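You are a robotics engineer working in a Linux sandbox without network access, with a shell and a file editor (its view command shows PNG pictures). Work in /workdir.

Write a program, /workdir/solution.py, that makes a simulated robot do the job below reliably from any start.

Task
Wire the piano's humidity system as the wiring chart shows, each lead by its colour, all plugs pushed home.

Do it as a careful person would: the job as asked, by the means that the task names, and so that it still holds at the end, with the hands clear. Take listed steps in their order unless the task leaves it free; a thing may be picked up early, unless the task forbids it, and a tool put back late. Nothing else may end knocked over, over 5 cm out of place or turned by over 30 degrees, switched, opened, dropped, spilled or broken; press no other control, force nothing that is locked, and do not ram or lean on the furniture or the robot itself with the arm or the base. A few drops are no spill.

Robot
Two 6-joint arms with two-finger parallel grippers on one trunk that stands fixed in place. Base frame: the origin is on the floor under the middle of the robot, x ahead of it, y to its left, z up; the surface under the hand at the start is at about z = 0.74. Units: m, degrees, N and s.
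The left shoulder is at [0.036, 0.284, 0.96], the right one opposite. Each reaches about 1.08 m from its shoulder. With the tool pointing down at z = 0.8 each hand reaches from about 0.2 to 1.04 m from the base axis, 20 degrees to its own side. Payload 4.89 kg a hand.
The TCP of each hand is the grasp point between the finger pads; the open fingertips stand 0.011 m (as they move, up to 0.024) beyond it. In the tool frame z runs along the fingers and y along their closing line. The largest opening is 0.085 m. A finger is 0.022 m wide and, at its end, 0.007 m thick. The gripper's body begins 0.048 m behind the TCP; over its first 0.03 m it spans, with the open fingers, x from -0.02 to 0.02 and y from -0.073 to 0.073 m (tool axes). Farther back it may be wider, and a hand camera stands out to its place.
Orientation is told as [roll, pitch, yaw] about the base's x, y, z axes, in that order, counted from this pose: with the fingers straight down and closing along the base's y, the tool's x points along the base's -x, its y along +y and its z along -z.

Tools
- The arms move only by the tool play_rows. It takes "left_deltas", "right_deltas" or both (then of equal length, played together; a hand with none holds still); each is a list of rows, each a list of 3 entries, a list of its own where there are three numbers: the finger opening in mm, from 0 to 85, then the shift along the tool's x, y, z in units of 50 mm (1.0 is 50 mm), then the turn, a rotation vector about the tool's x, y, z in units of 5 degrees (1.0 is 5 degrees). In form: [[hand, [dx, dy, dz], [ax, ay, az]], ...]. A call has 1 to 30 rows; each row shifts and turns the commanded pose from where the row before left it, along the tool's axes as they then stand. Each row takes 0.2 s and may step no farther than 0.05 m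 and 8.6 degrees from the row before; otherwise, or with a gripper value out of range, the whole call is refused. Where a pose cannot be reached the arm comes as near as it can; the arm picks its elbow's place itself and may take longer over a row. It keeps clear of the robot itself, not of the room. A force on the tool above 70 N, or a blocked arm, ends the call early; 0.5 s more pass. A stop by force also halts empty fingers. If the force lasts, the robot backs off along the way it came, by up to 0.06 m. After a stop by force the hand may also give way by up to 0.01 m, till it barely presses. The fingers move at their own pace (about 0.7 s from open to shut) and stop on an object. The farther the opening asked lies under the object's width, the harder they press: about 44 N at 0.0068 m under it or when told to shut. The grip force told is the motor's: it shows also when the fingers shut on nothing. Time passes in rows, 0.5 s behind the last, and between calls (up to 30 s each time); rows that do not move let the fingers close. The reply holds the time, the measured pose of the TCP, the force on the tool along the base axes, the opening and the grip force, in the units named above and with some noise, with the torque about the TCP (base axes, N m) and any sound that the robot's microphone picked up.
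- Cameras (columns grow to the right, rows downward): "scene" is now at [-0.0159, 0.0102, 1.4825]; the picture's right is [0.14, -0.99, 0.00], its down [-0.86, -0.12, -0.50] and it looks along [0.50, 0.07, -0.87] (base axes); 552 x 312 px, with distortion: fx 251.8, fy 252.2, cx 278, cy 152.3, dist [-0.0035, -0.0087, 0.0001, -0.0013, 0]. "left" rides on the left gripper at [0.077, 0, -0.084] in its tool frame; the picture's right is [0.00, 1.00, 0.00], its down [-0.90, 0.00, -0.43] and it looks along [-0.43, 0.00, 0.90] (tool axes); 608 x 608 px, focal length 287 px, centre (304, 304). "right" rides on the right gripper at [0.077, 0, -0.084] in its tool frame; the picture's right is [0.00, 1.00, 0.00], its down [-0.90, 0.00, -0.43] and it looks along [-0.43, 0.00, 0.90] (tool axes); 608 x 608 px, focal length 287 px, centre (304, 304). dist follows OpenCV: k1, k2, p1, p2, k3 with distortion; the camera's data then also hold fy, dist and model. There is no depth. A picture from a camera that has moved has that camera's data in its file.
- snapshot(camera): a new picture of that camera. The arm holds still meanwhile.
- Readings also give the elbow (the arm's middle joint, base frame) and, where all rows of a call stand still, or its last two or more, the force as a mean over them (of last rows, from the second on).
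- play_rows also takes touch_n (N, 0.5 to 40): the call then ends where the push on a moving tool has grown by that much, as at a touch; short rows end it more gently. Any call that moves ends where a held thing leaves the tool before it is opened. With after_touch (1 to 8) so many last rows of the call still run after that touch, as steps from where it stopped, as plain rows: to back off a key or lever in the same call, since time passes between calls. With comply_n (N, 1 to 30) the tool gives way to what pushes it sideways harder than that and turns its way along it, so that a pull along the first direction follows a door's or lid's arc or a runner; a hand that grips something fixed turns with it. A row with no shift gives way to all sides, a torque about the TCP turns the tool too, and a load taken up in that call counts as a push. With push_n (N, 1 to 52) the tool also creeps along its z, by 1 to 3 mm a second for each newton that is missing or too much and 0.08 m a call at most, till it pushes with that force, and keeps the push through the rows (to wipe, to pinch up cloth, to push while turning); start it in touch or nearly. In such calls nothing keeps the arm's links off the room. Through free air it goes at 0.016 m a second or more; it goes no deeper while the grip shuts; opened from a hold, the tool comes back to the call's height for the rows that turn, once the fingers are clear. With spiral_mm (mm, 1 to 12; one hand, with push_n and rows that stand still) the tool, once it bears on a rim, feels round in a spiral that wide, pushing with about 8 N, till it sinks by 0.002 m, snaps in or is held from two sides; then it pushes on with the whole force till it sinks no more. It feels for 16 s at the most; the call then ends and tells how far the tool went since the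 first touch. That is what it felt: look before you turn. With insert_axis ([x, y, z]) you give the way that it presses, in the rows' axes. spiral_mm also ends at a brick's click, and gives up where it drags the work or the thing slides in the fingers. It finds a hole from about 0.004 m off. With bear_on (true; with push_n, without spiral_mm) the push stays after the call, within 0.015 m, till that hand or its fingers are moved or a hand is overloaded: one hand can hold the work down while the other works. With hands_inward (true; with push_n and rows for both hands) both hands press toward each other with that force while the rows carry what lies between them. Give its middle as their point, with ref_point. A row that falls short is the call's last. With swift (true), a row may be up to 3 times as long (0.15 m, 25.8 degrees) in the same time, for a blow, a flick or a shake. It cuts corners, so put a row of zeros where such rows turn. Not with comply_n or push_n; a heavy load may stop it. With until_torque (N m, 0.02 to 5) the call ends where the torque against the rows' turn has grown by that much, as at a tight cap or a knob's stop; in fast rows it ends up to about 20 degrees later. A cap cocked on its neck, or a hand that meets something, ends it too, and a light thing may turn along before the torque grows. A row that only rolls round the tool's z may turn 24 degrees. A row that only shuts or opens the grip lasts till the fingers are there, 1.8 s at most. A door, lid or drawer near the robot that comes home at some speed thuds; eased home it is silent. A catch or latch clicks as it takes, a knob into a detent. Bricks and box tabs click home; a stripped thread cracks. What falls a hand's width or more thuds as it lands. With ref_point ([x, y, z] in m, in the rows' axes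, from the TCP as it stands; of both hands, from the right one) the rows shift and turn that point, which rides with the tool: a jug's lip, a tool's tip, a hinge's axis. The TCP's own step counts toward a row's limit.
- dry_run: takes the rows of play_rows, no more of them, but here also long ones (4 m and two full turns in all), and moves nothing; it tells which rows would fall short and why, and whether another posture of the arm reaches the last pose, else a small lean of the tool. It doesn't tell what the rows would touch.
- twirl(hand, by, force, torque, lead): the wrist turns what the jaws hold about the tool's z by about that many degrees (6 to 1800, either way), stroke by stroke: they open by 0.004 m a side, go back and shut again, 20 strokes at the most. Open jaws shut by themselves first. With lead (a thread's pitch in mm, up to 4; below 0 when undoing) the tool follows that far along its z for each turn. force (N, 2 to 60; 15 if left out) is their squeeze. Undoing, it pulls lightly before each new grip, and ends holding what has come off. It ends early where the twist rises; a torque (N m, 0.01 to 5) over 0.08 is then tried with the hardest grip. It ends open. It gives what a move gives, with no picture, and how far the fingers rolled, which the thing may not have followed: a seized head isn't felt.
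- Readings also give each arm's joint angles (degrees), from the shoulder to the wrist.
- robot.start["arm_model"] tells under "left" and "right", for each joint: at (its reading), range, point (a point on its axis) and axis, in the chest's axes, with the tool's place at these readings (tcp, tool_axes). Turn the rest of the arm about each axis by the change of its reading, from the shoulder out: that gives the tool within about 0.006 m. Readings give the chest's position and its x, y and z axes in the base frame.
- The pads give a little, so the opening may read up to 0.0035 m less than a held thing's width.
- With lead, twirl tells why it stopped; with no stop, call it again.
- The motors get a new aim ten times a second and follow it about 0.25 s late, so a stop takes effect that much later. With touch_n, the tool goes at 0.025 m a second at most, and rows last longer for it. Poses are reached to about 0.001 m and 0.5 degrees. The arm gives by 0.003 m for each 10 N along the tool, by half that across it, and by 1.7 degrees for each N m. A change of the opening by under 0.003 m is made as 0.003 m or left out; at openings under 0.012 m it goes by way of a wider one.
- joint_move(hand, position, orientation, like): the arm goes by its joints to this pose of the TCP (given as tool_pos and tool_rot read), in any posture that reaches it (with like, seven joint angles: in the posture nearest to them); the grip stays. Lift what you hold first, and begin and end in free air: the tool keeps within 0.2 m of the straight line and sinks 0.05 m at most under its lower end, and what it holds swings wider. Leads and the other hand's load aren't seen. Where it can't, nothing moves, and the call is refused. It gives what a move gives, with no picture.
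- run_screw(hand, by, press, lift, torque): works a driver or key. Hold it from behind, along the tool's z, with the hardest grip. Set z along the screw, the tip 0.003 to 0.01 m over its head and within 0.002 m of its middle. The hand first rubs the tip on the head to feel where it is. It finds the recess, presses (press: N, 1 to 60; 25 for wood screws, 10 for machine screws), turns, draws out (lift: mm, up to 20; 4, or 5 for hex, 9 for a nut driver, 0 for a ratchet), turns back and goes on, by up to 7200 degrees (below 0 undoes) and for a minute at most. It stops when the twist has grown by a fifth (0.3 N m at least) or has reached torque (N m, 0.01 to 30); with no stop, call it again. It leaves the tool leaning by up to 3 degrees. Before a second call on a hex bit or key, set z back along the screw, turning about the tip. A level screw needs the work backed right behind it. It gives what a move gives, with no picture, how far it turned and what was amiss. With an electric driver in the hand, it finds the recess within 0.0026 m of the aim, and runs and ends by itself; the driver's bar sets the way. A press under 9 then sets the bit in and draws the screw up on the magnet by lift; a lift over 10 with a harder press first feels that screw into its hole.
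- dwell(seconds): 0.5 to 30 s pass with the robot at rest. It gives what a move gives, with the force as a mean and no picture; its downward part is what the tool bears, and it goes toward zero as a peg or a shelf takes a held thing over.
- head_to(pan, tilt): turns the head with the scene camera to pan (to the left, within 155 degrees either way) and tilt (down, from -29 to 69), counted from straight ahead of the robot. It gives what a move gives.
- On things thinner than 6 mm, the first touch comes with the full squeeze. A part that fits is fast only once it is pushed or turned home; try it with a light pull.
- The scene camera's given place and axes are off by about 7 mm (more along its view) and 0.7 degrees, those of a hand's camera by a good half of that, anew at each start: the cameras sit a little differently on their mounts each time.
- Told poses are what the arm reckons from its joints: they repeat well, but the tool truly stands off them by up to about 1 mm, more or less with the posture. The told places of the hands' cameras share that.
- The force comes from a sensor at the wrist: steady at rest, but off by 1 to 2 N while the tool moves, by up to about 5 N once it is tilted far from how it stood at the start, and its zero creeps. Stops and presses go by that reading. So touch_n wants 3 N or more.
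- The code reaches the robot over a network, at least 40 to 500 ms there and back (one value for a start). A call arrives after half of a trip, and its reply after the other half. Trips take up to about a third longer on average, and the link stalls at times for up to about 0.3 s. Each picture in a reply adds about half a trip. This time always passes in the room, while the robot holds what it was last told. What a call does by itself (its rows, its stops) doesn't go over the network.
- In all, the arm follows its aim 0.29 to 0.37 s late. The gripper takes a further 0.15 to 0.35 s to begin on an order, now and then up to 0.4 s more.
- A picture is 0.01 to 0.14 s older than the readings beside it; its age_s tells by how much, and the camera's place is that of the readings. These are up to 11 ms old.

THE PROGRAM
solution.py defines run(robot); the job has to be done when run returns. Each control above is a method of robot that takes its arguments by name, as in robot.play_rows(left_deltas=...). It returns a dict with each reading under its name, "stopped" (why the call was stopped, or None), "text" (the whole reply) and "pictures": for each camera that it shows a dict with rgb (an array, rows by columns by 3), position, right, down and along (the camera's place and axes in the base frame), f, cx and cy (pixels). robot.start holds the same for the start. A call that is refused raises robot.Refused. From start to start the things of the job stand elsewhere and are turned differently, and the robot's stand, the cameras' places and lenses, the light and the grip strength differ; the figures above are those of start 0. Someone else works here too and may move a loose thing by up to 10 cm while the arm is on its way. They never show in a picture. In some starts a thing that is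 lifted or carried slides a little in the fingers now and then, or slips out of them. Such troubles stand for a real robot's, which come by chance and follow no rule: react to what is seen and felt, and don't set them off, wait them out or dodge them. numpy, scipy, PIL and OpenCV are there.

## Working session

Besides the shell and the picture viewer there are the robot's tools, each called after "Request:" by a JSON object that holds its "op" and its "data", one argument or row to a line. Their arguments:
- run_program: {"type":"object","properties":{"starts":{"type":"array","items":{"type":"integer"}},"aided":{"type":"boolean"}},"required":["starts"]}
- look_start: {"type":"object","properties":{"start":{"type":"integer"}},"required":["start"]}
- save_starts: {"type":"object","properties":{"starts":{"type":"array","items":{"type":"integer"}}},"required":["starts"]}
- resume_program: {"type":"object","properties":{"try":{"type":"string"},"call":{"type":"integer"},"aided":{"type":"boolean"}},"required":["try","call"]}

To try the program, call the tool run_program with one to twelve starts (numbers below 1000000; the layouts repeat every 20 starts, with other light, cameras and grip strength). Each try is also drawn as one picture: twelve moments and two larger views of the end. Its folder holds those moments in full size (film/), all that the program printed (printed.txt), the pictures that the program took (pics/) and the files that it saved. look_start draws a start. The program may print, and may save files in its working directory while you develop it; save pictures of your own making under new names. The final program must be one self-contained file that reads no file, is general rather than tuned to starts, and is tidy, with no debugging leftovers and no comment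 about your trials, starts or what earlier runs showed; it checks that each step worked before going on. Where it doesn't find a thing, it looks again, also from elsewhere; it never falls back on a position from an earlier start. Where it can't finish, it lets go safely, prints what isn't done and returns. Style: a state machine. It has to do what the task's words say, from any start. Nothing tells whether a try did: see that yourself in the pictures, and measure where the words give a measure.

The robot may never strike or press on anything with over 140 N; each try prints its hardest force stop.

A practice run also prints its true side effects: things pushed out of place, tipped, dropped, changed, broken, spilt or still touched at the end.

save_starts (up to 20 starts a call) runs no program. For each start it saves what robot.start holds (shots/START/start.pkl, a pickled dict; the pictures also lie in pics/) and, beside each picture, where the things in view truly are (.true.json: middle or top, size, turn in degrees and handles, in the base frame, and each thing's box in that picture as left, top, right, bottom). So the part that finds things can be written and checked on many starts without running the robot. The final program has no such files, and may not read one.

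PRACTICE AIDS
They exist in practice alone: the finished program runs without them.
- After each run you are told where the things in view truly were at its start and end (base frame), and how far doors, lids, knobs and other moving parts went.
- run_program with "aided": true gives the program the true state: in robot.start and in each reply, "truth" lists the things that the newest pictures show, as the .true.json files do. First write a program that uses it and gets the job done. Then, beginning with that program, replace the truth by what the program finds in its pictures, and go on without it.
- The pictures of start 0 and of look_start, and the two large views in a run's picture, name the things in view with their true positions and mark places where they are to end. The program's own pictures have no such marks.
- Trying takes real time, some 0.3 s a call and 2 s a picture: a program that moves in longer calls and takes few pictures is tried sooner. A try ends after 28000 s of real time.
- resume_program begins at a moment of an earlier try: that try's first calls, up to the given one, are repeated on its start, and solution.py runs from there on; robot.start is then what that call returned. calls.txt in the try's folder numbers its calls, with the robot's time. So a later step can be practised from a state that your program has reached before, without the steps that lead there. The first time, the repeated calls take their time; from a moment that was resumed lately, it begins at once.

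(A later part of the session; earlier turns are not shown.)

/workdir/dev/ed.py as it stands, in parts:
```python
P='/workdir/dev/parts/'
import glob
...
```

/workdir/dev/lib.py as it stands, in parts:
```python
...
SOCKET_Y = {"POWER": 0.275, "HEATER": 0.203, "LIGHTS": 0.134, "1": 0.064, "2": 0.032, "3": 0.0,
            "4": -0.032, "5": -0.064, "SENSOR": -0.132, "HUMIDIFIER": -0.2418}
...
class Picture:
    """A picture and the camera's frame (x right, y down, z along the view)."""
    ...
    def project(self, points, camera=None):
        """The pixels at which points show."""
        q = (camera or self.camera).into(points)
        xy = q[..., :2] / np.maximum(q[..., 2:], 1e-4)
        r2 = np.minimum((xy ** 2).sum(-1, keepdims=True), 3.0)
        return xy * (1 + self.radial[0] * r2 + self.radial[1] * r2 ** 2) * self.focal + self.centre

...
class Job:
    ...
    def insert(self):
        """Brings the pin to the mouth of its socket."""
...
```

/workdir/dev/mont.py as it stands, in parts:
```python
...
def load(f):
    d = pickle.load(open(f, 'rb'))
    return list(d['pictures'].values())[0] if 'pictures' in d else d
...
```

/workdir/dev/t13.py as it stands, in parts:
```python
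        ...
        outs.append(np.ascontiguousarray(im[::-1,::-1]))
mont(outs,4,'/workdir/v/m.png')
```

Request:
{"op": "run_program", "data": {
  "starts": [40,41,42,43,44,45,46,47,48,49,50,51]
}}

```text
start 40: the program ran to its end; ended at 584 s after 263 calls; force stops 0; side effects: none; picture: runs/018_start40/film.png
truly, at the start (base frame, m): black lead middle [0.455, 0.087, 0.744]; black plug middle [0.401, 0.293, 0.747], turned 13.0 degrees; black plug middle [0.497, -0.122, 0.747], turned -177.0 degrees; red lead middle [0.42, -0.038, 0.743]; red plug middle [0.414, 0.176, 0.747], turned 2.0 degrees; red plug middle [0.425, -0.252, 0.747], turned -178.0 degrees; white lead middle [0.288, 0.006, 0.743]; white plug middle [0.292, 0.221, 0.747], turned -1.0 degrees; white plug middle [0.284, -0.21, 0.747], turned 179.0 degrees; yellow lead middle [0.466, -0.039, 0.743]; yellow plug middle [0.48, 0.17, 0.747], turned 14.0 degrees; yellow plug middle [0.462, -0.247, 0.747], turned -162.0 degrees; blue lead middle [0.376, -0.055, 0.743]; blue plug middle [0.37, 0.159, 0.747], turned 2.0 degrees; blue plug middle [0.382, -0.268, 0.747], turned -178.0 degrees; felt buffer middle [0.612, 0.35, 0.749], turned -90.0 degrees
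truly, at the end (base frame, m): black lead middle [0.445, 0.077, 0.765]; black plug middle [0.521, 0.23, 0.782], turned -89.0 degrees; black plug middle [0.521, -0.013, 0.782], turned -89.0 degrees; red lead middle [0.424, 0.04, 0.76]; red plug middle [0.521, 0.158, 0.782], turned -90.0 degrees; red plug middle [0.521, -0.077, 0.782], turned -90.0 degrees; white lead middle [0.41, 0.059, 0.761]; white plug middle [0.522, 0.09, 0.782], turned -91.0 degrees; white plug middle [0.522, 0.019, 0.782], turned -90.0 degrees; yellow lead middle [0.429, -0.105, 0.76]; yellow plug middle [0.522, -0.109, 0.782], turned -91.0 degrees; yellow plug middle [0.523, -0.177, 0.782], turned -90.0 degrees; blue lead middle [0.425, -0.167, 0.762]; blue plug middle [0.521, -0.045, 0.782], turned -90.0 degrees; blue plug middle [0.52, -0.287, 0.782], turned -90.0 degrees; polish bottle middle [0.325, -0.57, 0.799], turned -90.0 degrees

start 41: the program ran to its end; ended at 498 s after 248 calls; force stops 0; side effects: none; picture: runs/018_start41/film.png
truly, at the start (base frame, m): black lead middle [0.4, 0.102, 0.744]; black plug middle [0.394, 0.313, 0.747], turned -11.0 degrees; black plug middle [0.422, -0.109, 0.747], turned -180.0 degrees; red lead middle [0.51, 0.174, 0.743]; red plug middle [0.491, 0.387, 0.747], turned 5.0 degrees; red plug middle [0.531, -0.038, 0.747], turned -175.0 degrees; white lead middle [0.404, 0.034, 0.743]; white plug middle [0.415, 0.249, 0.747], turned -1.0 degrees; white plug middle [0.393, -0.181, 0.747], turned 177.0 degrees; yellow lead middle [0.566, 0.177, 0.743]; yellow plug middle [0.562, 0.393, 0.747], turned 1.0 degrees; yellow plug middle [0.571, -0.039, 0.747], turned -179.0 degrees; blue lead middle [0.503, 0.059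, 0.743]; blue plug middle [0.489, 0.273, 0.747], turned 4.0 degrees; blue plug middle [0.517, -0.154, 0.747], turned -176.0 degrees; pedal box cover middle [0.532, 0.545, 0.768], turned 0.0 degrees
truly, at the end (base frame, m): black lead middle [0.525, 0.258, 0.762]; black plug middle [0.621, 0.38, 0.782], turned -90.0 degrees; black plug middle [0.621, 0.137, 0.782], turned -90.0 degrees; red lead middle [0.525, 0.186, 0.759]; red plug middle [0.621, 0.308, 0.782], turned -90.0 degrees; red plug middle [0.621, 0.073, 0.782], turned -90.0 degrees; white lead middle [0.51, 0.208, 0.761]; white plug middle [0.623, 0.239, 0.782], turned -90.0 degrees; white plug middle [0.622, 0.169, 0.782], turned -90.0 degrees; yellow lead middle [0.519, 0.037, 0.76]; yellow plug middle [0.623, 0.041, 0.782], turned -91.0 degrees; yellow plug middle [0.623, -0.027, 0.782], turned -90.0 degrees; blue lead middle [0.524, -0.017, 0.763]; blue plug middle [0.621, 0.105, 0.782], turned -91.0 degrees; blue plug middle [0.621, -0.137, 0.781], turned -90.0 degrees; key brush middle [0.425, -0.585, 0.77], turned -70.0 degrees

start 42: the program ran to its end; ended at 486 s after 251 calls; force stops 0; side effects: none; picture: runs/018_start42/film.png
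truly, at the start (base frame, m): black lead middle [0.449, 0.037, 0.743]; black plug middle [0.443, 0.25, 0.747], turned 0.0 degrees; black plug middle [0.476, -0.174, 0.747], turned -165.0 degrees; red lead middle [0.509, 0.054, 0.743]; red plug middle [0.477, 0.265, 0.747], turned 9.0 degrees; red plug middle [0.543, -0.157, 0.747], turned -171.0 degrees; white lead middle [0.354, -0.008, 0.743]; white plug middle [0.354, 0.207, 0.747], turned 0.0 degrees; white plug middle [0.353, -0.224, 0.747], turned 180.0 degrees; yellow lead middle [0.538, -0.067, 0.743]; yellow plug middle [0.556, 0.149, 0.747], turned -5.0 degrees; yellow plug middle [0.52, -0.282, 0.747], turned 175.0 degrees; blue lead middle [0.436, -0.106, 0.743]; blue plug middle [0.426, 0.108, 0.747], turned 3.0 degrees; blue plug middle [0.447, -0.32, 0.747], turned -177.0 degrees; felt buffer middle [0.662, 0.35, 0.749], turned -90.0 degrees
truly, at the end (base frame, m): black lead middle [0.475, 0.106, 0.761]; black plug middle [0.571, 0.23, 0.782], turned -90.0 degrees; black plug middle [0.571, -0.013, 0.783], turned -90.0 degrees; red lead middle [0.474, 0.04, 0.761]; red plug middle [0.571, 0.158, 0.782], turned 91.0 degrees; red plug middle [0.571, -0.077, 0.782], turned 90.0 degrees; white lead middle [0.46, 0.057, 0.762]; white plug middle [0.572, 0.089, 0.782], turned -90.0 degrees; white plug middle [0.572, 0.019, 0.783], turned -90.0 degrees; yellow lead middle [0.5, -0.084, 0.773]; yellow plug middle [0.573, -0.109, 0.782], turned -90.0 degrees; yellow plug middle [0.573, -0.177, 0.782], turned -90.0 degrees; blue lead middle [0.475, -0.165, 0.764]; blue plug middle [0.571, -0.045, 0.782], turned 90.0 degrees; blue plug middle [0.571, -0.287, 0.782], turned 90.0 degrees; polish bottle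 middle [0.375, -0.57, 0.799], turned -90.0 degrees

start 43: the program ran to its end; ended at 532 s after 279 calls; force stops 0; side effects: none; picture: runs/018_start43/film.png
truly, at the start (base frame, m): black lead middle [0.372, 0.213, 0.743]; black plug middle [0.338, 0.424, 0.747], turned 8.0 degrees; black plug middle [0.402, 0.001, 0.747], turned -171.0 degrees; red lead middle [0.509, 0.196, 0.743]; red plug middle [0.469, 0.406, 0.747], turned 10.0 degrees; red plug middle [0.553, -0.013, 0.747], turned -171.0 degrees; white lead middle [0.383, 0.054, 0.744]; white plug middle [0.382, 0.27, 0.747], turned -3.0 degrees; white plug middle [0.396, -0.161, 0.747], turned -176.0 degrees; yellow lead middle [0.531, 0.124, 0.743]; yellow plug middle [0.509, 0.339, 0.747], turned 6.0 degrees; yellow plug middle [0.552, -0.091, 0.747], turned -173.0 degrees; blue lead middle [0.466, 0.046, 0.743]; blue plug middle [0.436, 0.257, 0.747], turned 8.0 degrees; blue plug middle [0.497, -0.166, 0.747], turned -172.0 degrees; pedal box cover middle [0.482, 0.545, 0.768], turned 0.0 degrees
truly, at the end (base frame, m): black lead middle [0.504, 0.252, 0.772]; black plug middle [0.571, 0.137, 0.782], turned -90.0 degrees; red lead middle [0.481, 0.172, 0.76]; red plug middle [0.571, 0.073, 0.782], turned -90.0 degrees; white lead middle [0.477, 0.157, 0.763]; white plug middle [0.572, 0.239, 0.782], turned -90.0 degrees; white plug middle [0.572, 0.169, 0.782], turned -90.0 degrees; yellow lead middle [0.47, 0.032, 0.76]; yellow plug middle [0.573, 0.041, 0.782], turned -90.0 degrees; yellow plug middle [0.573, -0.027, 0.782], turned -90.0 degrees; blue lead middle [0.48, -0.015, 0.757]; blue plug middle [0.571, 0.105, 0.782], turned -91.0 degrees; blue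 plug middle [0.57, -0.137, 0.782], turned -90.0 degrees; key brush middle [0.375, -0.585, 0.77], turned -70.0 degrees; brass paste tin middle [0.375, -0.495, 0.761], turned -90.0 degrees; wax stick middle [0.445, -0.495, 0.767], turned -90.0 degrees

start 44: the program ran to its end; ended at 1386 s after 686 calls; force stops 0; side effects: none; picture: runs/018_start44/film.png
truly, at the start (base frame, m): black lead middle [0.379, -0.008, 0.743]; black plug middle [0.382, 0.206, 0.747], turned -1.0 degrees; black plug middle [0.374, -0.222, 0.747], turned 179.0 degrees; red lead middle [0.492, -0.05, 0.745]; red plug middle [0.493, 0.158, 0.747], turned 17.0 degrees; red plug middle [0.47, -0.26, 0.747], turned -176.0 degrees; white lead middle [0.368, -0.097, 0.743]; white plug middle [0.372, 0.118, 0.747], turned -2.0 degrees; white plug middle [0.364, -0.313, 0.747], turned 179.0 degrees; yellow lead middle [0.509, 0.063, 0.743]; yellow plug middle [0.5, 0.279, 0.747], turned 2.0 degrees; yellow plug middle [0.526, -0.152, 0.747], turned -173.0 degrees; blue lead middle [0.481, -0.033, 0.743]; blue plug middle [0.434, 0.175, 0.747], turned 3.0 degrees; blue plug middle [0.533, -0.24, 0.747], turned -167.0 degrees; pedal box cover middle [0.482, 0.395, 0.768], turned 0.0 degrees
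truly, at the end (base frame, m): black lead middle [0.475, 0.109, 0.76]; black plug middle [0.571, 0.23, 0.781], turned -90.0 degrees; black plug middle [0.57, -0.013, 0.783], turned -91.0 degrees; red lead middle [0.476, 0.035, 0.761]; red plug middle [0.571, 0.158, 0.781], turned -90.0 degrees; red plug middle [0.571, -0.078, 0.783], turned -88.0 degrees; white lead middle [0.459, 0.059, 0.761]; white plug middle [0.572, 0.089, 0.781], turned -90.0 degrees; white plug middle [0.572, 0.019, 0.781], turned -91.0 degrees; yellow lead middle [0.48, -0.1, 0.761]; yellow plug middle [0.573, -0.109, 0.782], turned -90.0 degrees; yellow plug middle [0.573, -0.177, 0.782], turned -90.0 degrees; blue lead middle [0.519, -0.136, 0.782]; blue plug middle [0.571, -0.045, 0.782], turned -91.0 degrees; blue plug middle [0.571, -0.287, 0.782], turned -89.0 degrees; polish bottle middle [0.375, -0.57, 0.799], turned -90.0 degrees

start 45: the program ran to its end; ended at 756 s after 411 calls; force stops 0; side effects: none; picture: runs/018_start45/film.png
truly, at the start (base frame, m): black lead middle [0.393, 0.242, 0.743]; black plug middle [0.459, 0.445, 0.747], turned -17.0 degrees; black plug middle [0.325, 0.039, 0.747], turned 162.0 degrees; red lead middle [0.426, 0.12, 0.743]; red plug middle [0.405, 0.332, 0.747], turned 12.0 degrees; red plug middle [0.426, -0.093, 0.747], turned -180.0 degrees; white lead middle [0.29, 0.075, 0.743]; white plug middle [0.297, 0.291, 0.747], turned -2.0 degrees; white plug middle [0.283, -0.14, 0.747], turned 178.0 degrees; yellow lead middle [0.491, 0.075, 0.743]; yellow plug middle [0.502, 0.291, 0.747], turned -3.0 degrees; yellow plug middle [0.479, -0.141, 0.747], turned 177.0 degrees; blue lead middle [0.373, 0.081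, 0.744]; blue plug middle [0.392, 0.294, 0.747], turned -5.0 degrees; blue plug middle [0.351, -0.131, 0.747], turned 174.0 degrees; felt buffer middle [0.612, 0.5, 0.749], turned -90.0 degrees
truly, at the end (base frame, m): black lead middle [0.436, 0.239, 0.764]; black plug middle [0.52, 0.38, 0.782], turned -89.0 degrees; black plug middle [0.52, 0.137, 0.781], turned -88.0 degrees; red lead middle [0.426, 0.188, 0.756]; red plug middle [0.52, 0.308, 0.782], turned -88.0 degrees; red plug middle [0.521, 0.073, 0.782], turned -91.0 degrees; white lead middle [0.41, 0.208, 0.761]; white plug middle [0.522, 0.239, 0.782], turned -90.0 degrees; white plug middle [0.522, 0.169, 0.782], turned -90.0 degrees; yellow lead middle [0.443, 0.053, 0.764]; yellow plug middle [0.523, 0.041, 0.782], turned -91.0 degrees; yellow plug middle [0.523, -0.027, 0.782], turned -90.0 degrees; blue lead middle [0.44, 0.007, 0.768]; blue plug middle [0.52, 0.105, 0.782], turned 90.0 degrees; blue plug middle [0.521, -0.137, 0.782], turned 90.0 degrees; key brush middle [0.325, -0.585, 0.77], turned -70.0 degrees

start 46: the program ran to its end; ended at 843 s after 416 calls; force stops 0; side effects: none; picture: runs/018_start46/film.png
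truly, at the start (base frame, m): black lead middle [0.469, 0.047, 0.743]; black plug middle [0.45, 0.26, 0.747], turned 6.0 degrees; black plug middle [0.483, -0.166, 0.747], turned -175.0 degrees; red lead middle [0.498, -0.085, 0.743]; red plug middle [0.498, 0.128, 0.747], turned 1.0 degrees; red plug middle [0.493, -0.299, 0.747], turned 178.0 degrees; white lead middle [0.29, -0.049, 0.743]; white plug middle [0.283, 0.167, 0.747], turned 2.0 degrees; white plug middle [0.296, -0.264, 0.747], turned -178.0 degrees; yellow lead middle [0.473, -0.076, 0.745]; yellow plug middle [0.515, 0.135, 0.747], turned -16.0 degrees; yellow plug middle [0.463, -0.291, 0.747], turned -180.0 degrees; blue lead middle [0.364, 0.033, 0.743]; blue plug middle [0.356, 0.246, 0.747], turned 2.0 degrees; blue plug middle [0.372, -0.181, 0.747], turned -178.0 degrees; felt buffer middle [0.612, 0.35, 0.749], turned -90.0 degrees
truly, at the end (base frame, m): black lead middle [0.426, 0.108, 0.759]; black plug middle [0.521, 0.23, 0.782], turned -90.0 degrees; black plug middle [0.52, -0.013, 0.782], turned -90.0 degrees; red lead middle [0.424, 0.037, 0.759]; red plug middle [0.521, 0.158, 0.782], turned -90.0 degrees; red plug middle [0.521, -0.077, 0.782], turned -90.0 degrees; white lead middle [0.41, 0.058, 0.761]; white plug middle [0.522, 0.089, 0.782], turned -90.0 degrees; white plug middle [0.522, 0.019, 0.782], turned -90.0 degrees; yellow lead middle [0.421, -0.109, 0.76]; yellow plug middle [0.523, -0.109, 0.782], turned -90.0 degrees; yellow plug middle [0.523, -0.177, 0.782], turned -90.0 degrees; blue lead middle [0.424, -0.167, 0.763]; blue plug middle [0.52, -0.045, 0.782], turned -91.0 degrees; blue plug middle [0.521, -0.287, 0.781], turned -90.0 degrees; polish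 bottle middle [0.325, -0.57, 0.799], turned -90.0 degrees

start 47: the program ran to its end; ended at 555 s after 261 calls; force stops 0; side effects: none; picture: runs/018_start47/film.png
truly, at the start (base frame, m): black lead middle [0.427, -0.013, 0.743]; black plug middle [0.415, 0.2, 0.747], turned 3.0 degrees; black plug middle [0.437, -0.227, 0.747], turned -177.0 degrees; red lead middle [0.607, 0.046, 0.744]; red plug middle [0.593, 0.258, 0.747], turned -2.0 degrees; red plug middle [0.597, -0.163, 0.747], turned 161.0 degrees; white lead middle [0.414, -0.095, 0.743]; white plug middle [0.405, 0.121, 0.747], turned 2.0 degrees; white plug middle [0.422, -0.31, 0.747], turned -178.0 degrees; yellow lead middle [0.595, -0.073, 0.743]; yellow plug middle [0.605, 0.141, 0.747], turned 7.0 degrees; yellow plug middle [0.577, -0.288, 0.747], turned 178.0 degrees; blue lead middle [0.498, -0.089, 0.743]; blue plug middle [0.474, 0.124, 0.747], turned 6.0 degrees; blue plug middle [0.521, -0.301, 0.747], turned -174.0 degrees; pedal box cover middle [0.532, 0.395, 0.768], turned 0.0 degrees
truly, at the end (base frame, m): black lead middle [0.525, 0.108, 0.762]; black plug middle [0.621, 0.23, 0.782], turned -90.0 degrees; black plug middle [0.621, -0.013, 0.782], turned -90.0 degrees; red lead middle [0.523, 0.041, 0.761]; red plug middle [0.62, 0.158, 0.782], turned 93.0 degrees; red plug middle [0.621, -0.077, 0.782], turned 90.0 degrees; white lead middle [0.51, 0.057, 0.762]; white plug middle [0.622, 0.089, 0.782], turned -90.0 degrees; white plug middle [0.622, 0.019, 0.782], turned -90.0 degrees; yellow lead middle [0.531, -0.107, 0.757]; yellow plug middle [0.623, -0.109, 0.782], turned -90.0 degrees; yellow plug middle [0.623, -0.177,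 0.782], turned -90.0 degrees; blue lead middle [0.525, -0.166, 0.763]; blue plug middle [0.621, -0.045, 0.782], turned -91.0 degrees; blue plug middle [0.621, -0.287, 0.782], turned -90.0 degrees; polish bottle middle [0.425, -0.57, 0.799], turned -90.0 degrees

start 48: the program ran to its end; ended at 506 s after 261 calls; force stops 0; side effects: none; picture: runs/018_start48/film.png
truly, at the start (base frame, m): black lead middle [0.379, 0.192, 0.743]; black plug middle [0.352, 0.404, 0.747], turned 7.0 degrees; black plug middle [0.405, -0.021, 0.747], turned -173.0 degrees; red lead middle [0.465, 0.148, 0.743]; red plug middle [0.467, 0.362, 0.747], turned 0.0 degrees; red plug middle [0.465, -0.066, 0.747], turned 180.0 degrees; white lead middle [0.339, 0.082, 0.743]; white plug middle [0.33, 0.297, 0.747], turned 3.0 degrees; white plug middle [0.349, -0.133, 0.747], turned -177.0 degrees; yellow lead middle [0.532, 0.161, 0.743]; yellow plug middle [0.519, 0.377, 0.747], turned 3.0 degrees; yellow plug middle [0.545, -0.054, 0.747], turned -177.0 degrees; blue lead middle [0.43, 0.069, 0.743]; blue plug middle [0.441, 0.282, 0.747], turned -3.0 degrees; blue plug middle [0.42, -0.145, 0.747], turned 177.0 degrees; pedal box cover middle [0.482, 0.545, 0.768], turned 0.0 degrees
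truly, at the end (base frame, m): black lead middle [0.476, 0.257, 0.764]; black plug middle [0.57, 0.137, 0.783], turned -85.0 degrees; red lead middle [0.475, 0.184, 0.759]; red plug middle [0.571, 0.073, 0.781], turned -90.0 degrees; white lead middle [0.459, 0.209, 0.762]; white plug middle [0.572, 0.239, 0.782], turned -90.0 degrees; white plug middle [0.572, 0.169, 0.782], turned -90.0 degrees; yellow lead middle [0.469, 0.041, 0.759]; yellow plug middle [0.573, 0.041, 0.782], turned -91.0 degrees; yellow plug middle [0.573, -0.027, 0.782], turned -90.0 degrees; blue lead middle [0.474, -0.018, 0.763]; blue plug middle [0.57, 0.105, 0.782], turned -90.0 degrees; blue plug middle [0.57, -0.137, 0.782], turned -90.0 degrees; key brush middle [0.375, -0.585, 0.77], turned -70.0 degrees; brass paste tin middle [0.375, -0.495, 0.761], turned -90.0 degrees; wax stick middle [0.445, -0.495, 0.767], turned -90.0 degrees

start 49: the program ran to its end; ended at 526 s after 263 calls; force stops 0; side effects: none; picture: runs/018_start49/film.png
truly, at the start (base frame, m): black lead middle [0.447, 0.053, 0.743]; black plug middle [0.446, 0.267, 0.747], turned 0.0 degrees; black plug middle [0.445, -0.16, 0.747], turned 180.0 degrees; red lead middle [0.518, 0.067, 0.743]; red plug middle [0.514, 0.281, 0.747], turned 1.0 degrees; red plug middle [0.523, -0.146, 0.747], turned -179.0 degrees; white lead middle [0.39, 0.103, 0.743]; white plug middle [0.393, 0.318, 0.747], turned -1.0 degrees; white plug middle [0.387, -0.113, 0.747], turned 179.0 degrees; yellow lead middle [0.553, 0.066, 0.743]; yellow plug middle [0.546, 0.282, 0.747], turned 2.0 degrees; yellow plug middle [0.559, -0.15, 0.747], turned -178.0 degrees; blue lead middle [0.589, 0.096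, 0.743]; blue plug middle [0.588, 0.31, 0.747], turned 0.0 degrees; blue plug middle [0.59, -0.118, 0.747], turned -180.0 degrees; pedal box cover middle [0.532, 0.495, 0.768], turned 0.0 degrees
truly, at the end (base frame, m): black lead middle [0.525, 0.208, 0.762]; black plug middle [0.621, 0.33, 0.782], turned -90.0 degrees; black plug middle [0.621, 0.087, 0.782], turned -90.0 degrees; red lead middle [0.526, 0.134, 0.759]; red plug middle [0.621, 0.258, 0.782], turned -90.0 degrees; red plug middle [0.62, 0.023, 0.782], turned -90.0 degrees; white lead middle [0.51, 0.158, 0.762]; white plug middle [0.622, 0.189, 0.782], turned -90.0 degrees; white plug middle [0.623, 0.119, 0.782], turned -90.0 degrees; yellow lead middle [0.517, -0.018, 0.76]; yellow plug middle [0.623, -0.009, 0.782], turned -90.0 degrees; yellow plug middle [0.623, -0.077, 0.782], turned -90.0 degrees; blue lead middle [0.526, -0.058, 0.763]; blue plug middle [0.62, 0.055, 0.782], turned -90.0 degrees; blue plug middle [0.621, -0.187, 0.782], turned -90.0 degrees; key brush middle [0.425, -0.635, 0.77], turned -70.0 degrees

start 50: the program ran to its end; ended at 484 s after 256 calls; force stops 0; side effects: none; picture: runs/018_start50/film.png
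truly, at the start (base frame, m): black lead middle [0.371, -0.006, 0.743]; black plug middle [0.384, 0.207, 0.747], turned -5.0 degrees; black plug middle [0.378, -0.219, 0.747], turned -172.0 degrees; red lead middle [0.436, 0.005, 0.743]; red plug middle [0.438, 0.218, 0.747], turned 0.0 degrees; red plug middle [0.435, -0.209, 0.747], turned 180.0 degrees; white lead middle [0.299, -0.065, 0.743]; white plug middle [0.296, 0.15, 0.747], turned 1.0 degrees; white plug middle [0.301, -0.281, 0.747], turned -179.0 degrees; yellow lead middle [0.491, -0.065, 0.743]; yellow plug middle [0.496, 0.151, 0.747], turned -1.0 degrees; yellow plug middle [0.485, -0.281, 0.747], turned 179.0 degrees; blue lead middle [0.341, -0.115, 0.743]; blue plug middle [0.359, 0.097, 0.747], turned -12.0 degrees; blue plug middle [0.334, -0.328, 0.747], turned 176.0 degrees; key cleaner bottle middle [0.4, -0.62, 0.788], turned -90.0 degrees
truly, at the end (base frame, m): black lead middle [0.425, 0.057, 0.762]; black plug middle [0.521, 0.18, 0.782], turned -90.0 degrees; black plug middle [0.521, -0.063, 0.782], turned -90.0 degrees; red lead middle [0.424, -0.01, 0.76]; red plug middle [0.521, 0.108, 0.782], turned -90.0 degrees; red plug middle [0.521, -0.127, 0.782], turned -91.0 degrees; white lead middle [0.41, 0.008, 0.762]; white plug middle [0.522, 0.039, 0.781], turned -90.0 degrees; white plug middle [0.522, -0.03, 0.783], turned -90.0 degrees; yellow lead middle [0.448, -0.132, 0.769]; yellow plug middle [0.523, -0.159, 0.782], turned -91.0 degrees; yellow plug middle [0.523, -0.227, 0.782], turned -90.0 degrees; blue lead middle [0.425, -0.217, 0.762]; blue plug middle [0.521, -0.095, 0.782], turned -90.0 degrees; blue plug middle [0.521, -0.337, 0.782], turned -90.0 degrees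; polish bottle middle [0.325, -0.62, 0.799], turned -90.0 degrees

start 51: the program ran to its end; ended at 749 s after 340 calls; force stops 0; side effects: none; picture: runs/018_start51/film.png
truly, at the start (base frame, m): black lead middle [0.323, -0.153, 0.744]; black plug middle [0.319, 0.06, 0.747], turned -2.0 degrees; black plug middle [0.32, -0.367, 0.747], turned -180.0 degrees; red lead middle [0.472, -0.173, 0.743]; red plug middle [0.458, 0.036, 0.747], turned -11.0 degrees; red plug middle [0.506, -0.381, 0.747], turned -179.0 degrees; white lead middle [0.344, 0.014, 0.743]; white plug middle [0.393, 0.223, 0.747], turned -11.0 degrees; white plug middle [0.284, -0.192, 0.747], turned 169.0 degrees; yellow lead middle [0.469, -0.059, 0.744]; yellow plug middle [0.49, 0.156, 0.747], turned -5.0 degrees; yellow plug middle [0.441, -0.273, 0.747], turned 174.0 degrees; blue lead middle [0.417, -0.096, 0.743]; blue plug middle [0.437, 0.117, 0.747], turned -7.0 degrees; blue plug middle [0.395, -0.309, 0.747], turned 174.0 degrees; key cleaner bottle middle [0.4, -0.62, 0.788], turned -90.0 degrees
truly, at the end (base frame, m): black lead middle [0.423, 0.059, 0.76]; black plug middle [0.521, 0.18, 0.782], turned -90.0 degrees; black plug middle [0.518, -0.062, 0.78], turned -89.0 degrees; red lead middle [0.509, -0.027, 0.809]; red plug middle [0.52, 0.107, 0.782], turned -87.0 degrees; red plug middle [0.521, -0.127, 0.782], turned -90.0 degrees; white lead middle [0.415, 0.021, 0.76]; white plug middle [0.522, 0.039, 0.782], turned -90.0 degrees; white plug middle [0.522, -0.03, 0.782], turned -92.0 degrees; yellow lead middle [0.46, -0.154, 0.777]; yellow plug middle [0.523, -0.158, 0.782], turned 89.0 degrees; yellow plug middle [0.523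, -0.227, 0.782], turned 90.0 degrees; blue lead middle [0.425, -0.217, 0.761]; blue plug middle [0.52, -0.095, 0.783], turned -88.0 degrees; blue plug middle [0.521, -0.337, 0.781], turned -90.0 degrees; polish bottle middle [0.325, -0.62, 0.799], turned -90.0 degrees
```

```bash
cd /workdir/runs; for d in 018_start*; do echo -n "$d: "; cat $d/printed.txt | head -3; echo; done; ls 018_start51; ls 018_start51/pics | wc -l; tail -70 018_start51/calls.txt | cut -c1-200
```

```text
018_start40: 
018_start41: 
018_start42: 
018_start43: 
018_start44: 
018_start45: 
018_start46: 
018_start47: 
018_start48: 
018_start49: 
018_start50: 
018_start51: 
calls.txt
film
film.png
pics
printed.txt
solution.py
178
271 617.9 s play_rows
272 619.6 s play_rows
273 621.3 s play_rows
274 623.0 s play_rows
275 624.5 s play_rows
276 626.3 s play_rows
277 628.6 s play_rows
278 630.9 s play_rows
279 631.4 s snapshot
280 633.7 s play_rows
281 634.2 s snapshot
282 638.9 s play_rows
283 643.4 s play_rows
284 643.8 s snapshot
285 646.3 s play_rows
286 646.8 s snapshot
287 649.6 s play_rows
288 651.0 s play_rows
289 652.7 s play_rows
290 655.2 s play_rows
291 657.2 s play_rows
292 658.7 s play_rows
293 661.1 s play_rows
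294 662.8 s play_rows
295 664.5 s play_rows
296 666.0 s play_rows
297 667.8 s play_rows
298 670.1 s play_rows
299 672.4 s play_rows
300 672.9 s snapshot
301 675.3 s play_rows
302 675.8 s snapshot
303 678.5 s play_rows
304 679.8 s play_rows
305 681.5 s play_rows
306 683.8 s play_rows
307 685.5 s play_rows
308 687.1 s play_rows
309 689.4 s play_rows
310 691.1 s play_rows
311 692.9 s play_rows
312 694.6 s play_rows
313 696.1 s play_rows
314 697.8 s play_rows
315 700.2 s play_rows
316 702.5 s play_rows
317 702.9 s snapshot
318 705.3 s play_rows
319 705.7 s snapshot
320 708.5 s play_rows
321 709.0 s snapshot
322 711.7 s play_rows
323 712.1 s snapshot
324 715.8 s play_rows
325 719.8 s play_rows
326 720.2 s snapshot
327 722.6 s play_rows
328 723.0 s snapshot
329 727.9 s play_rows
330 732.4 s play_rows
331 732.9 s snapshot
332 735.4 s play_rows
333 735.8 s snapshot
334 738.7 s play_rows
335 739.1 s snapshot
336 741.8 s play_rows
337 742.3 s snapshot
338 744.4 s play_rows
339 745.9 s play_rows
340 749.0 s play_rows
```

View /workdir/runs/018_start51/film.png

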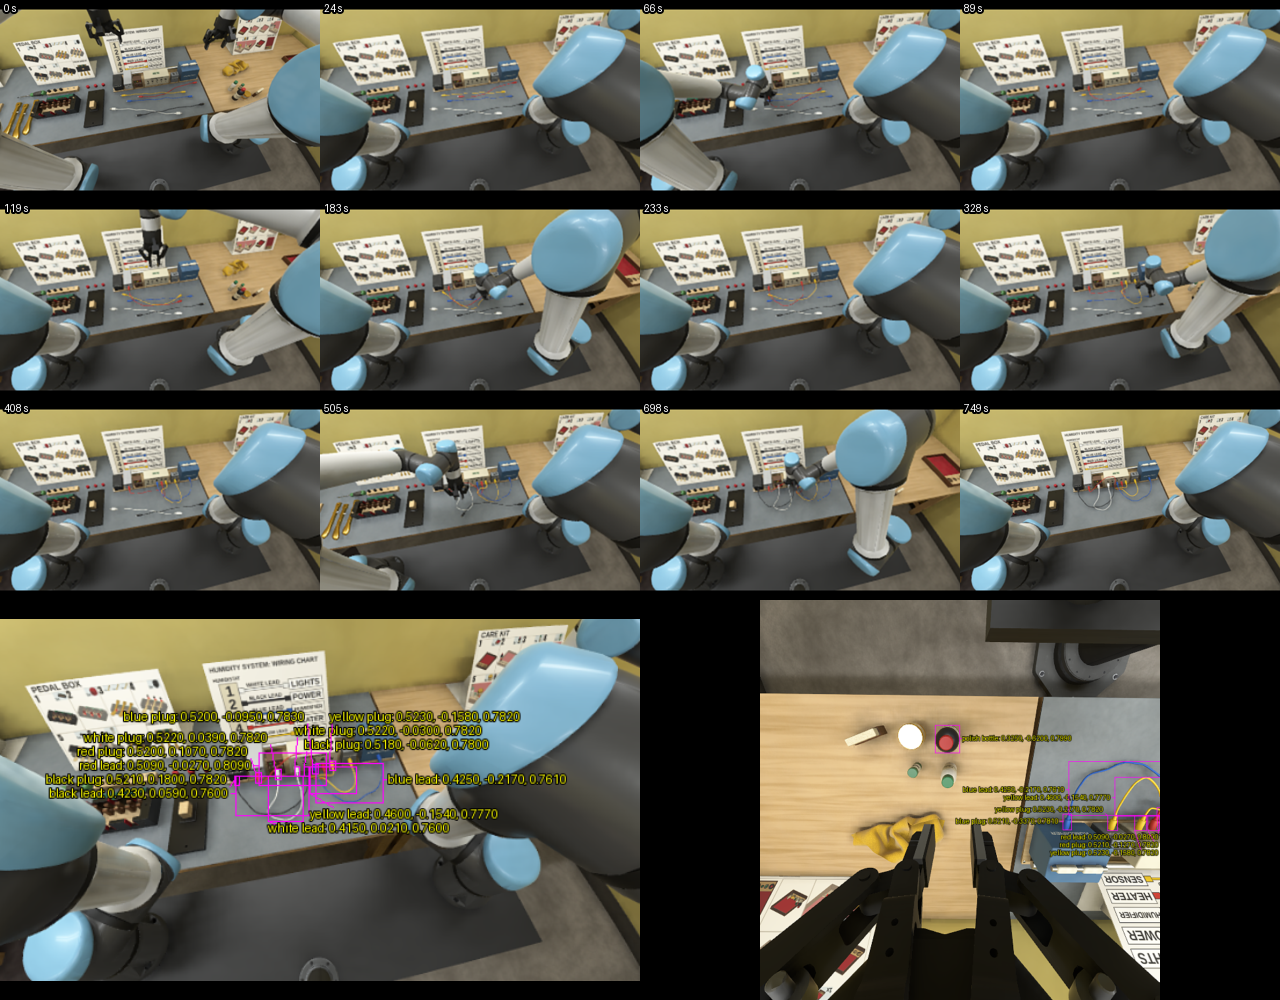

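```bash
cd /workdir/runs/018_start51 && ls pics | grep png | tail -24 | tr '\n' ' '; echo; cat pics/$(ls pics | grep json | tail -3 | head -1) | head -c 900; echo; sed -n 235,272p calls.txt | tr '\n' ';'
```

```text
274_left.png 282_left.png 285_right.png 288_right.png 293_right.png 295_right.png 306_left.png 308_left.png 324_left.png 326_left.png 329_right.png 331_right.png 346_right.png 348_right.png 364_right.png 366_right.png 368_right.png 370_right.png 373_left.png 375_left.png 378_right.png 381_right.png 383_right.png 385_right.png 
{"position": [0.506, -0.1338, 1.0007], "right": [-0.0066, 1.0, 0.0002], "down": [0.9721, 0.0064, 0.2343], "along": [0.2343, 0.0017, -0.9721], "f": 287.0, "cx": 304.0, "cy": 304.0, "age_s": 0.127}
235 534.3 s play_rows;236 535.8 s play_rows;237 537.6 s play_rows;238 539.7 s play_rows;239 543.0 s play_rows;240 543.5 s snapshot;241 548.3 s play_rows;242 552.1 s play_rows;243 552.5 s snapshot;244 554.2 s dry_run;245 558.7 s play_rows;246 559.2 s snapshot;247 562.0 s play_rows;248 563.9 s play_rows;249 574.7 s play_rows;250 575.1 s snapshot;251 577.5 s play_rows;252 578.0 s snapshot;253 580.1 s play_rows;254 583.7 s play_rows;255 585.4 s play_rows;256 587.1 s play_rows;257 588.6 s play_rows;258 590.4 s play_rows;259 592.5 s play_rows;260 596.8 s play_rows;261 600.7 s play_rows;262 601.2 s snapshot;263 603.5 s play_rows;264 604.0 s snapshot;265 606.9 s play_rows;266 608.2 s play_rows;267 609.9 s play_rows;268 612.2 s play_rows;269 614.0 s play_rows;270 615.5 s play_rows;271 617.9 s play_rows;272 619.6 s play_rows;
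```

```bash
cd /workdir/runs/018_start51 && cat > /workdir/dev/pv.py <<'EOF'
# pv.py RUN face_x y3 socket names...   crops of a clean run's pictures round a socket
import sys, json, numpy as np, cv2
sys.path.insert(0,'/workdir/dev')
from lib import *
run, fx, y3, sock = sys.argv[1], float(sys.argv[2]), float(sys.argv[3]), sys.argv[4]
half=int(sys.argv[5]); tiles=[]
for n in sys.argv[6:]:
    d=json.load(open(f'{run}/pics/{n}.json')); im=cv2.imread(f'{run}/pics/{n}.png'); d['rgb']=im[...,::-1]
    P=Picture(d); u,v=P.project(np.array([fx-0.02,y3+SOCKET_Y[sock],0.782])).round().astype(int)
    im=np.pad(im,((200,200),(200,200),(0,0))); c=im[v+200-half:v+200+half,u+200-half:u+200+half]
    c=cv2.resize(c,(400,400),interpolation=cv2.INTER_CUBIC); c=np.ascontiguousarray((255*(c/255.)**0.7).astype(np.uint8))
    cv2.putText(c,n,(4,16),0,0.5,(0,255,255),1); tiles.append(c)
while len(tiles)%3: tiles.append(np.zeros_like(tiles[0]))
cv2.imwrite('/workdir/v/m.png',np.vstack([np.hstack(tiles[i:i+3]) for i in range(0,len(tiles),3)]))
EOF
python3 /workdir/dev/pv.py . 0.535 -0.095 2 50 324_left 329_right 331_right 346_right 348_right 364_right 366_right 373_left 378_right
```

```text
(no output)
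```

View /workdir/v/m.png

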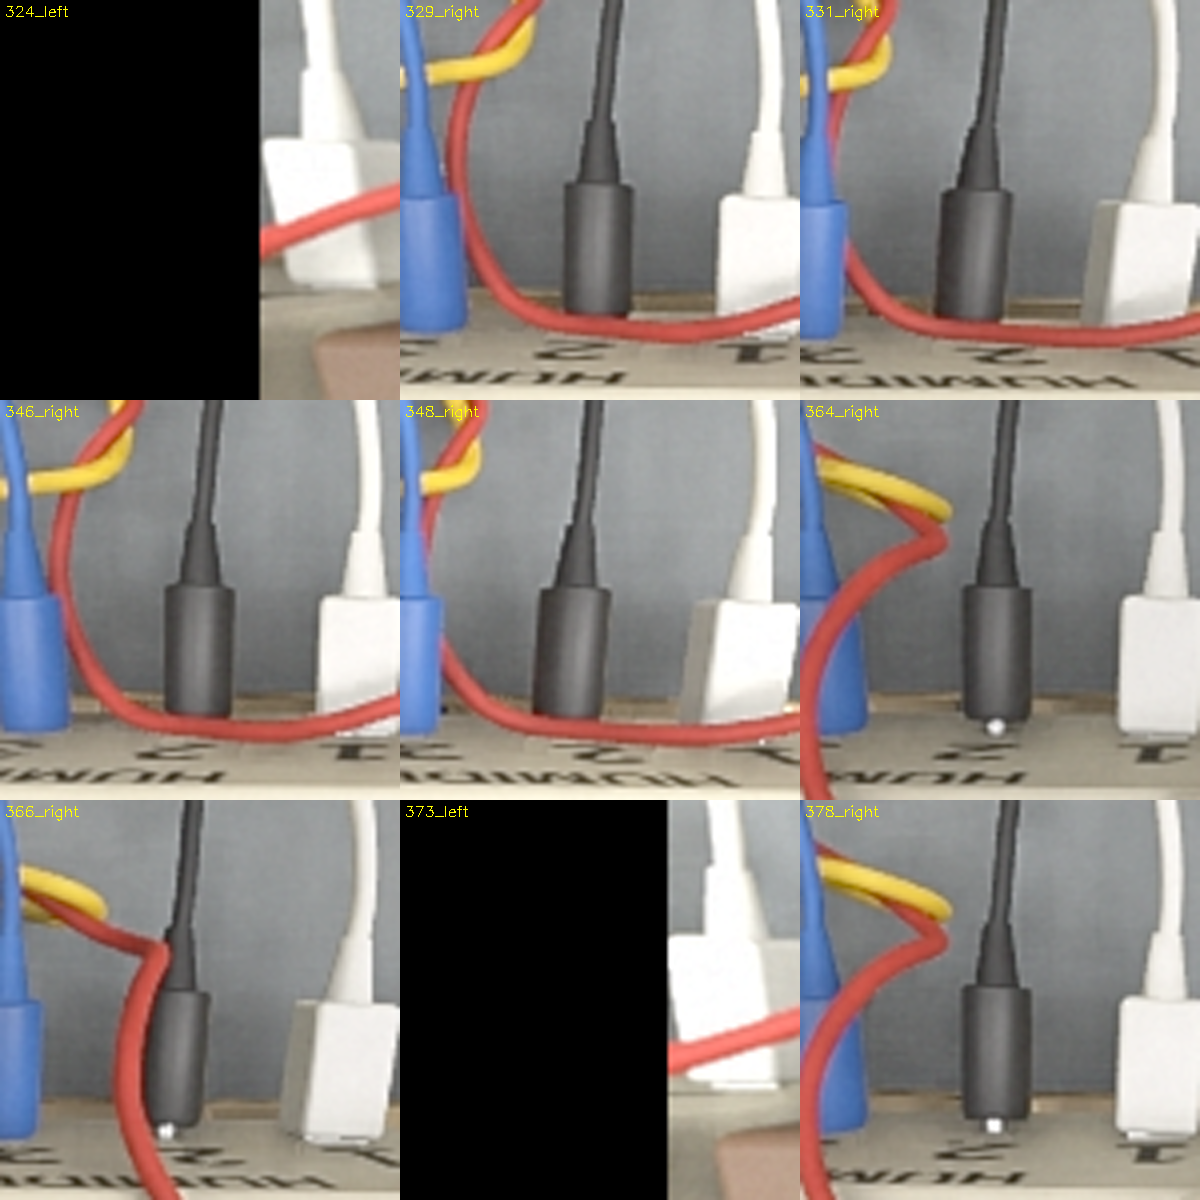

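```bash
cd /workdir/runs/018_start51 && cat > /workdir/dev/mp.py <<'EOF'
# mp.py RUN cols size names...  montage of a clean run's pictures (rotated so that the board is at the top)
import sys, numpy as np, cv2, glob
run, cols, size = sys.argv[1], int(sys.argv[2]), int(sys.argv[3]); tiles=[]
for n in sys.argv[4:]:
    f=glob.glob(f'{run}/pics/{int(n):03d}_*.png')[0]; im=cv2.imread(f)[::-1,::-1][90:]
    c=cv2.resize(im,(size,int(size*im.shape[0]/im.shape[1])),interpolation=cv2.INTER_AREA)
    cv2.putText(c,n,(4,16),0,0.55,(0,255,255),2); tiles.append(c)
while len(tiles)%cols: tiles.append(np.zeros_like(tiles[0]))
cv2.imwrite('/workdir/v/m.png',np.vstack([np.hstack(tiles[i:i+cols]) for i in range(0,len(tiles),cols)]))
EOF
cat > /workdir/dev/ls.py <<'EOF'
# ls.py RUN : list of the pictures with the camera's height, to tell the states apart
import sys, glob, json, os
out=[]
for f in sorted(glob.glob(sys.argv[1]+'/pics/*.json')):
    if 'true' in f: continue
    d=json.load(open(f)); z=d['position'][2]-0.74; n=os.path.basename(f).split('_')
    k='SURVEY' if z>0.4 else 'hi' if z>0.265 else 'top' if z>0.25 else 'low'
    out.append(('\n' if k=='SURVEY' else '')+f"{int(n[0])}{n[1][0]}:{k}"+('' if k=='SURVEY' else f"({d['position'][0]*1000:.0f},{d['position'][1]*1000:.0f})"))
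print(' '.join(out))
EOF
python3 /workdir/dev/ls.py .
```

```text
0l:SURVEY 
0r:SURVEY 
0s:SURVEY 
2s:SURVEY 5l:top(358,-99) 7l:low(391,24) 10l:low(370,-99) 12l:low(391,-222) 16r:top(335,-91) 19r:low(402,23) 21r:low(381,-100) 24r:low(403,-222) 
26r:SURVEY 30l:top(449,39) 34l:low(440,-56) 40l:low(346,110) 42l:low(396,110) 
52l:SURVEY 56r:top(461,-248) 60r:low(378,-281) 
72r:SURVEY 74r:top(362,-223) 78r:low(359,-128) 83r:low(348,-127) 85r:low(401,-126) 
94r:SURVEY 96r:top(403,-238) 100r:low(347,-94) 
109r:SURVEY 112r:top(432,-188) 115r:low(375,-120) 120r:low(347,-225) 122r:low(399,-226) 
130r:SURVEY 134l:top(472,110) 137l:low(419,3) 
147l:SURVEY 149l:top(385,92) 153l:low(378,-6) 158l:low(348,-158) 160l:low(398,-157) 
168l:SURVEY 171r:top(387,-306) 174r:low(408,-210) 179r:low(348,-335) 181r:low(399,-335) 
189r:SURVEY 192l:top(413,19) 196l:low(402,-74) 200l:low(347,-94) 203l:low(395,-92) 
210l:SURVEY 214r:top(275,-194) 217r:low(303,-96) 221r:low(347,-30) 224r:low(397,-29) 
231r:SURVEY 234l:top(393,252) 238l:low(358,162) 242l:low(346,40) 245l:low(393,42) 
254l:SURVEY 256l:top(307,36) 268l:low(397,-18) 272l:low(346,181) 274l:low(396,182) 
282l:SURVEY 285r:top(338,-162) 288r:low(357,-67) 293r:low(347,-61) 295r:low(400,-62) 306l:top(504,177) 308l:top(504,76) 324l:top(505,178) 326l:top(505,76) 329r:top(504,-25) 331r:top(506,-133) 346r:top(506,-23) 348r:top(507,-134) 364r:top(505,-24) 366r:top(506,-133) 368r:top(506,-233) 370r:top(507,-334) 373l:top(504,176) 375l:top(505,77) 378r:top(504,-24) 381r:top(506,-134) 383r:top(505,-233) 385r:top(507,-333)
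```

```bash
cd /workdir/runs/018_start51 && python3 /workdir/dev/mp.py . 4 380 26 52 72 94 109 130 147 168 189 210 293 295
```

```text
(no output)
```

View /workdir/v/m.png

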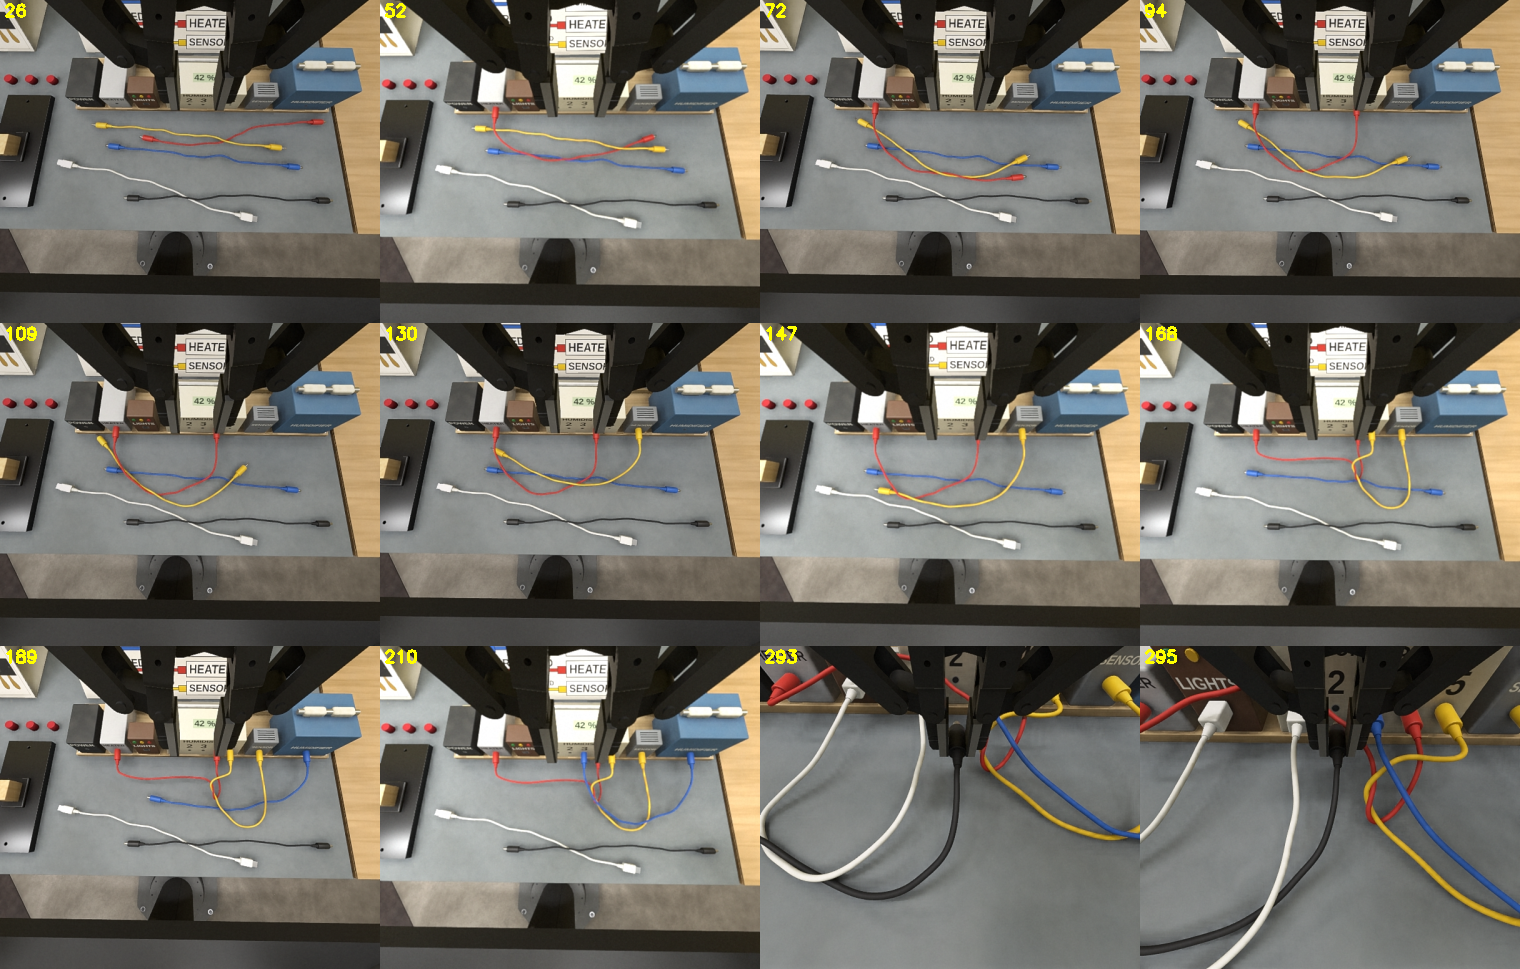

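```bash
cd /workdir/runs/018_start44 && python3 /workdir/dev/ls.py . | tail -n +4 | cut -c1-260
```

```text
25r:SURVEY 27r:top(526,-242) 31r:low(459,-122) 
42r:SURVEY 44r:top(506,-217) 48r:low(475,-128) 54r:low(398,-288) 56r:low(446,-288) 
65r:SURVEY 69l:top(438,78) 73l:low(460,-18) 78l:low(397,-44) 80l:low(448,-43) 
89l:SURVEY 93r:top(517,-153) 96r:low(503,-59) 101r:low(398,-178) 104r:low(448,-178) 
113r:SURVEY 117l:top(500,186) 121l:low(531,46) 
130l:SURVEY 132l:top(425,159) 136l:low(426,183) 
145l:SURVEY 147l:top(477,136) 151l:low(451,46) 156l:low(398,-109) 158l:low(448,-107) 
167l:SURVEY 169l:top(404,158) 172l:low(397,62) 177l:low(398,159) 179l:low(448,159) 
187l:SURVEY 190r:top(429,-208) 194r:low(436,-85) 
203r:SURVEY 206l:hi(436,156) 209r:top(455,-151) 213r:low(486,-204) 
221r:SURVEY 224r:top(460,-144) 227r:low(446,-42) 
236r:SURVEY 238r:top(454,-140) 241r:low(457,-43) 
246r:SURVEY 248r:top(455,-140) 251r:low(512,-161) 261l:top(558,226) 263l:top(557,127) 265l:top(557,26) 268r:top(556,-86) 271r:top(557,-186) 273r:top(556,-285) 
275r:SURVEY 277r:top(526,-315) 280r:low(462,-254) 285r:low(398,-288) 287r:low(447,-289) 
294r:SURVEY 296r:top(450,-133) 299r:low(456,-36) 
308r:SURVEY 310r:top(450,-135) 313r:low(477,-166) 
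322r:SURVEY 324r:top(464,-125) 327r:low(437,21) 
336r:SURVEY 338r:top(452,-124) 341r:low(468,-27) 345r:low(397,-78) 348r:low(446,-78) 356l:top(556,226) 358l:top(557,126) 360l:top(557,26) 363r:top(556,-87) 366r:top(556,-186) 381r:top(556,-85) 383r:top(556,-186) 385r:top(556,-286) 
387r:SURVEY 390r:top(526,-238) 393r:low(464,-279) 
397r:SURVEY 399r:top(527,-240) 402r:low(464,-279) 
406r:SURVEY 408r:top(527,-239) 411r:low(451,-288) 
416r:SURVEY 418r:top(527,-238) 421r:low(432,-271) 
425r:SURVEY 427r:top(528,-240) 430r:low(457,-265) 
434r:SURVEY 437r:top(526,-243) 440r:low(454,-247) 
444r:SURVEY 446r:top(527,-243) 449r:low(457,-266) 
453r:SURVEY 456l:top(374,209) 460l:low(383,112) 464l:low(398,231) 466l:low(449,231) 
473l:SURVEY 476r:top(369,-106) 479r:low(391,37) 
488r:SURVEY 490r:top(393,-69) 493r:low(404,27) 497r:low(396,-13) 499r:low(447,-15) 
507r:SURVEY 509r:top(527,-242) 512r:low(452,-293) 
516r:SURVEY 518r:top(526,-243) 521r:low(457,-267) 
525r:SURVEY 527r:top(526,-244) 530r:low(456,-266) 
535r:SURVEY 537r:top(526,-244) 540r:low(437,-271) 
544r:SURVEY 546r:top(526,-244) 549r:low(466,-266) 
554r:SURVEY 557l:top(362,122) 560l:low(371,22) 565l:low(398,90) 567l:low(446,90) 574l:top(557,125) 576l:top(556,26) 
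588l:SURVEY 591r:top(352,-241) 595r:low(377,-144) 599r:low(396,19) 601r:low(446,18) 
610r:SURVEY 612r:top(526,-246) 615r:low(475,-302) 
624r:SURVEY 626r:top(469,-237) 629r:low(493,-139) 633r:low(397,-288) 635r:low(449,-287) 
645r:SURVEY 647r:top(468,-237) 650r:low(477,-139) 654r:low(397,-287) 656r:low(449,-288) 663r:top(554,-186) 665r:top(557,-286) 
667r:SURVEY 669r:top(526,-292) 672r:low(462,-261) 677r:low(394,-287) 679r:low(445,-287) 687l:top(557,225) 689l:top(556,126) 691l:top(557,26) 694r:top(553,-86) 703l:top(556,26) 706r:top(556,-86) 708r:top(556,-186) 724r:top(557,-85) 726r:top(557,-186) 728r:top(5
```

```bash
cd /workdir/runs/018_start44 && python3 /workdir/dev/mp.py . 4 380 187 203 221 246 275 336 387 390 393 421 610 667
```

```text
(no output)
```

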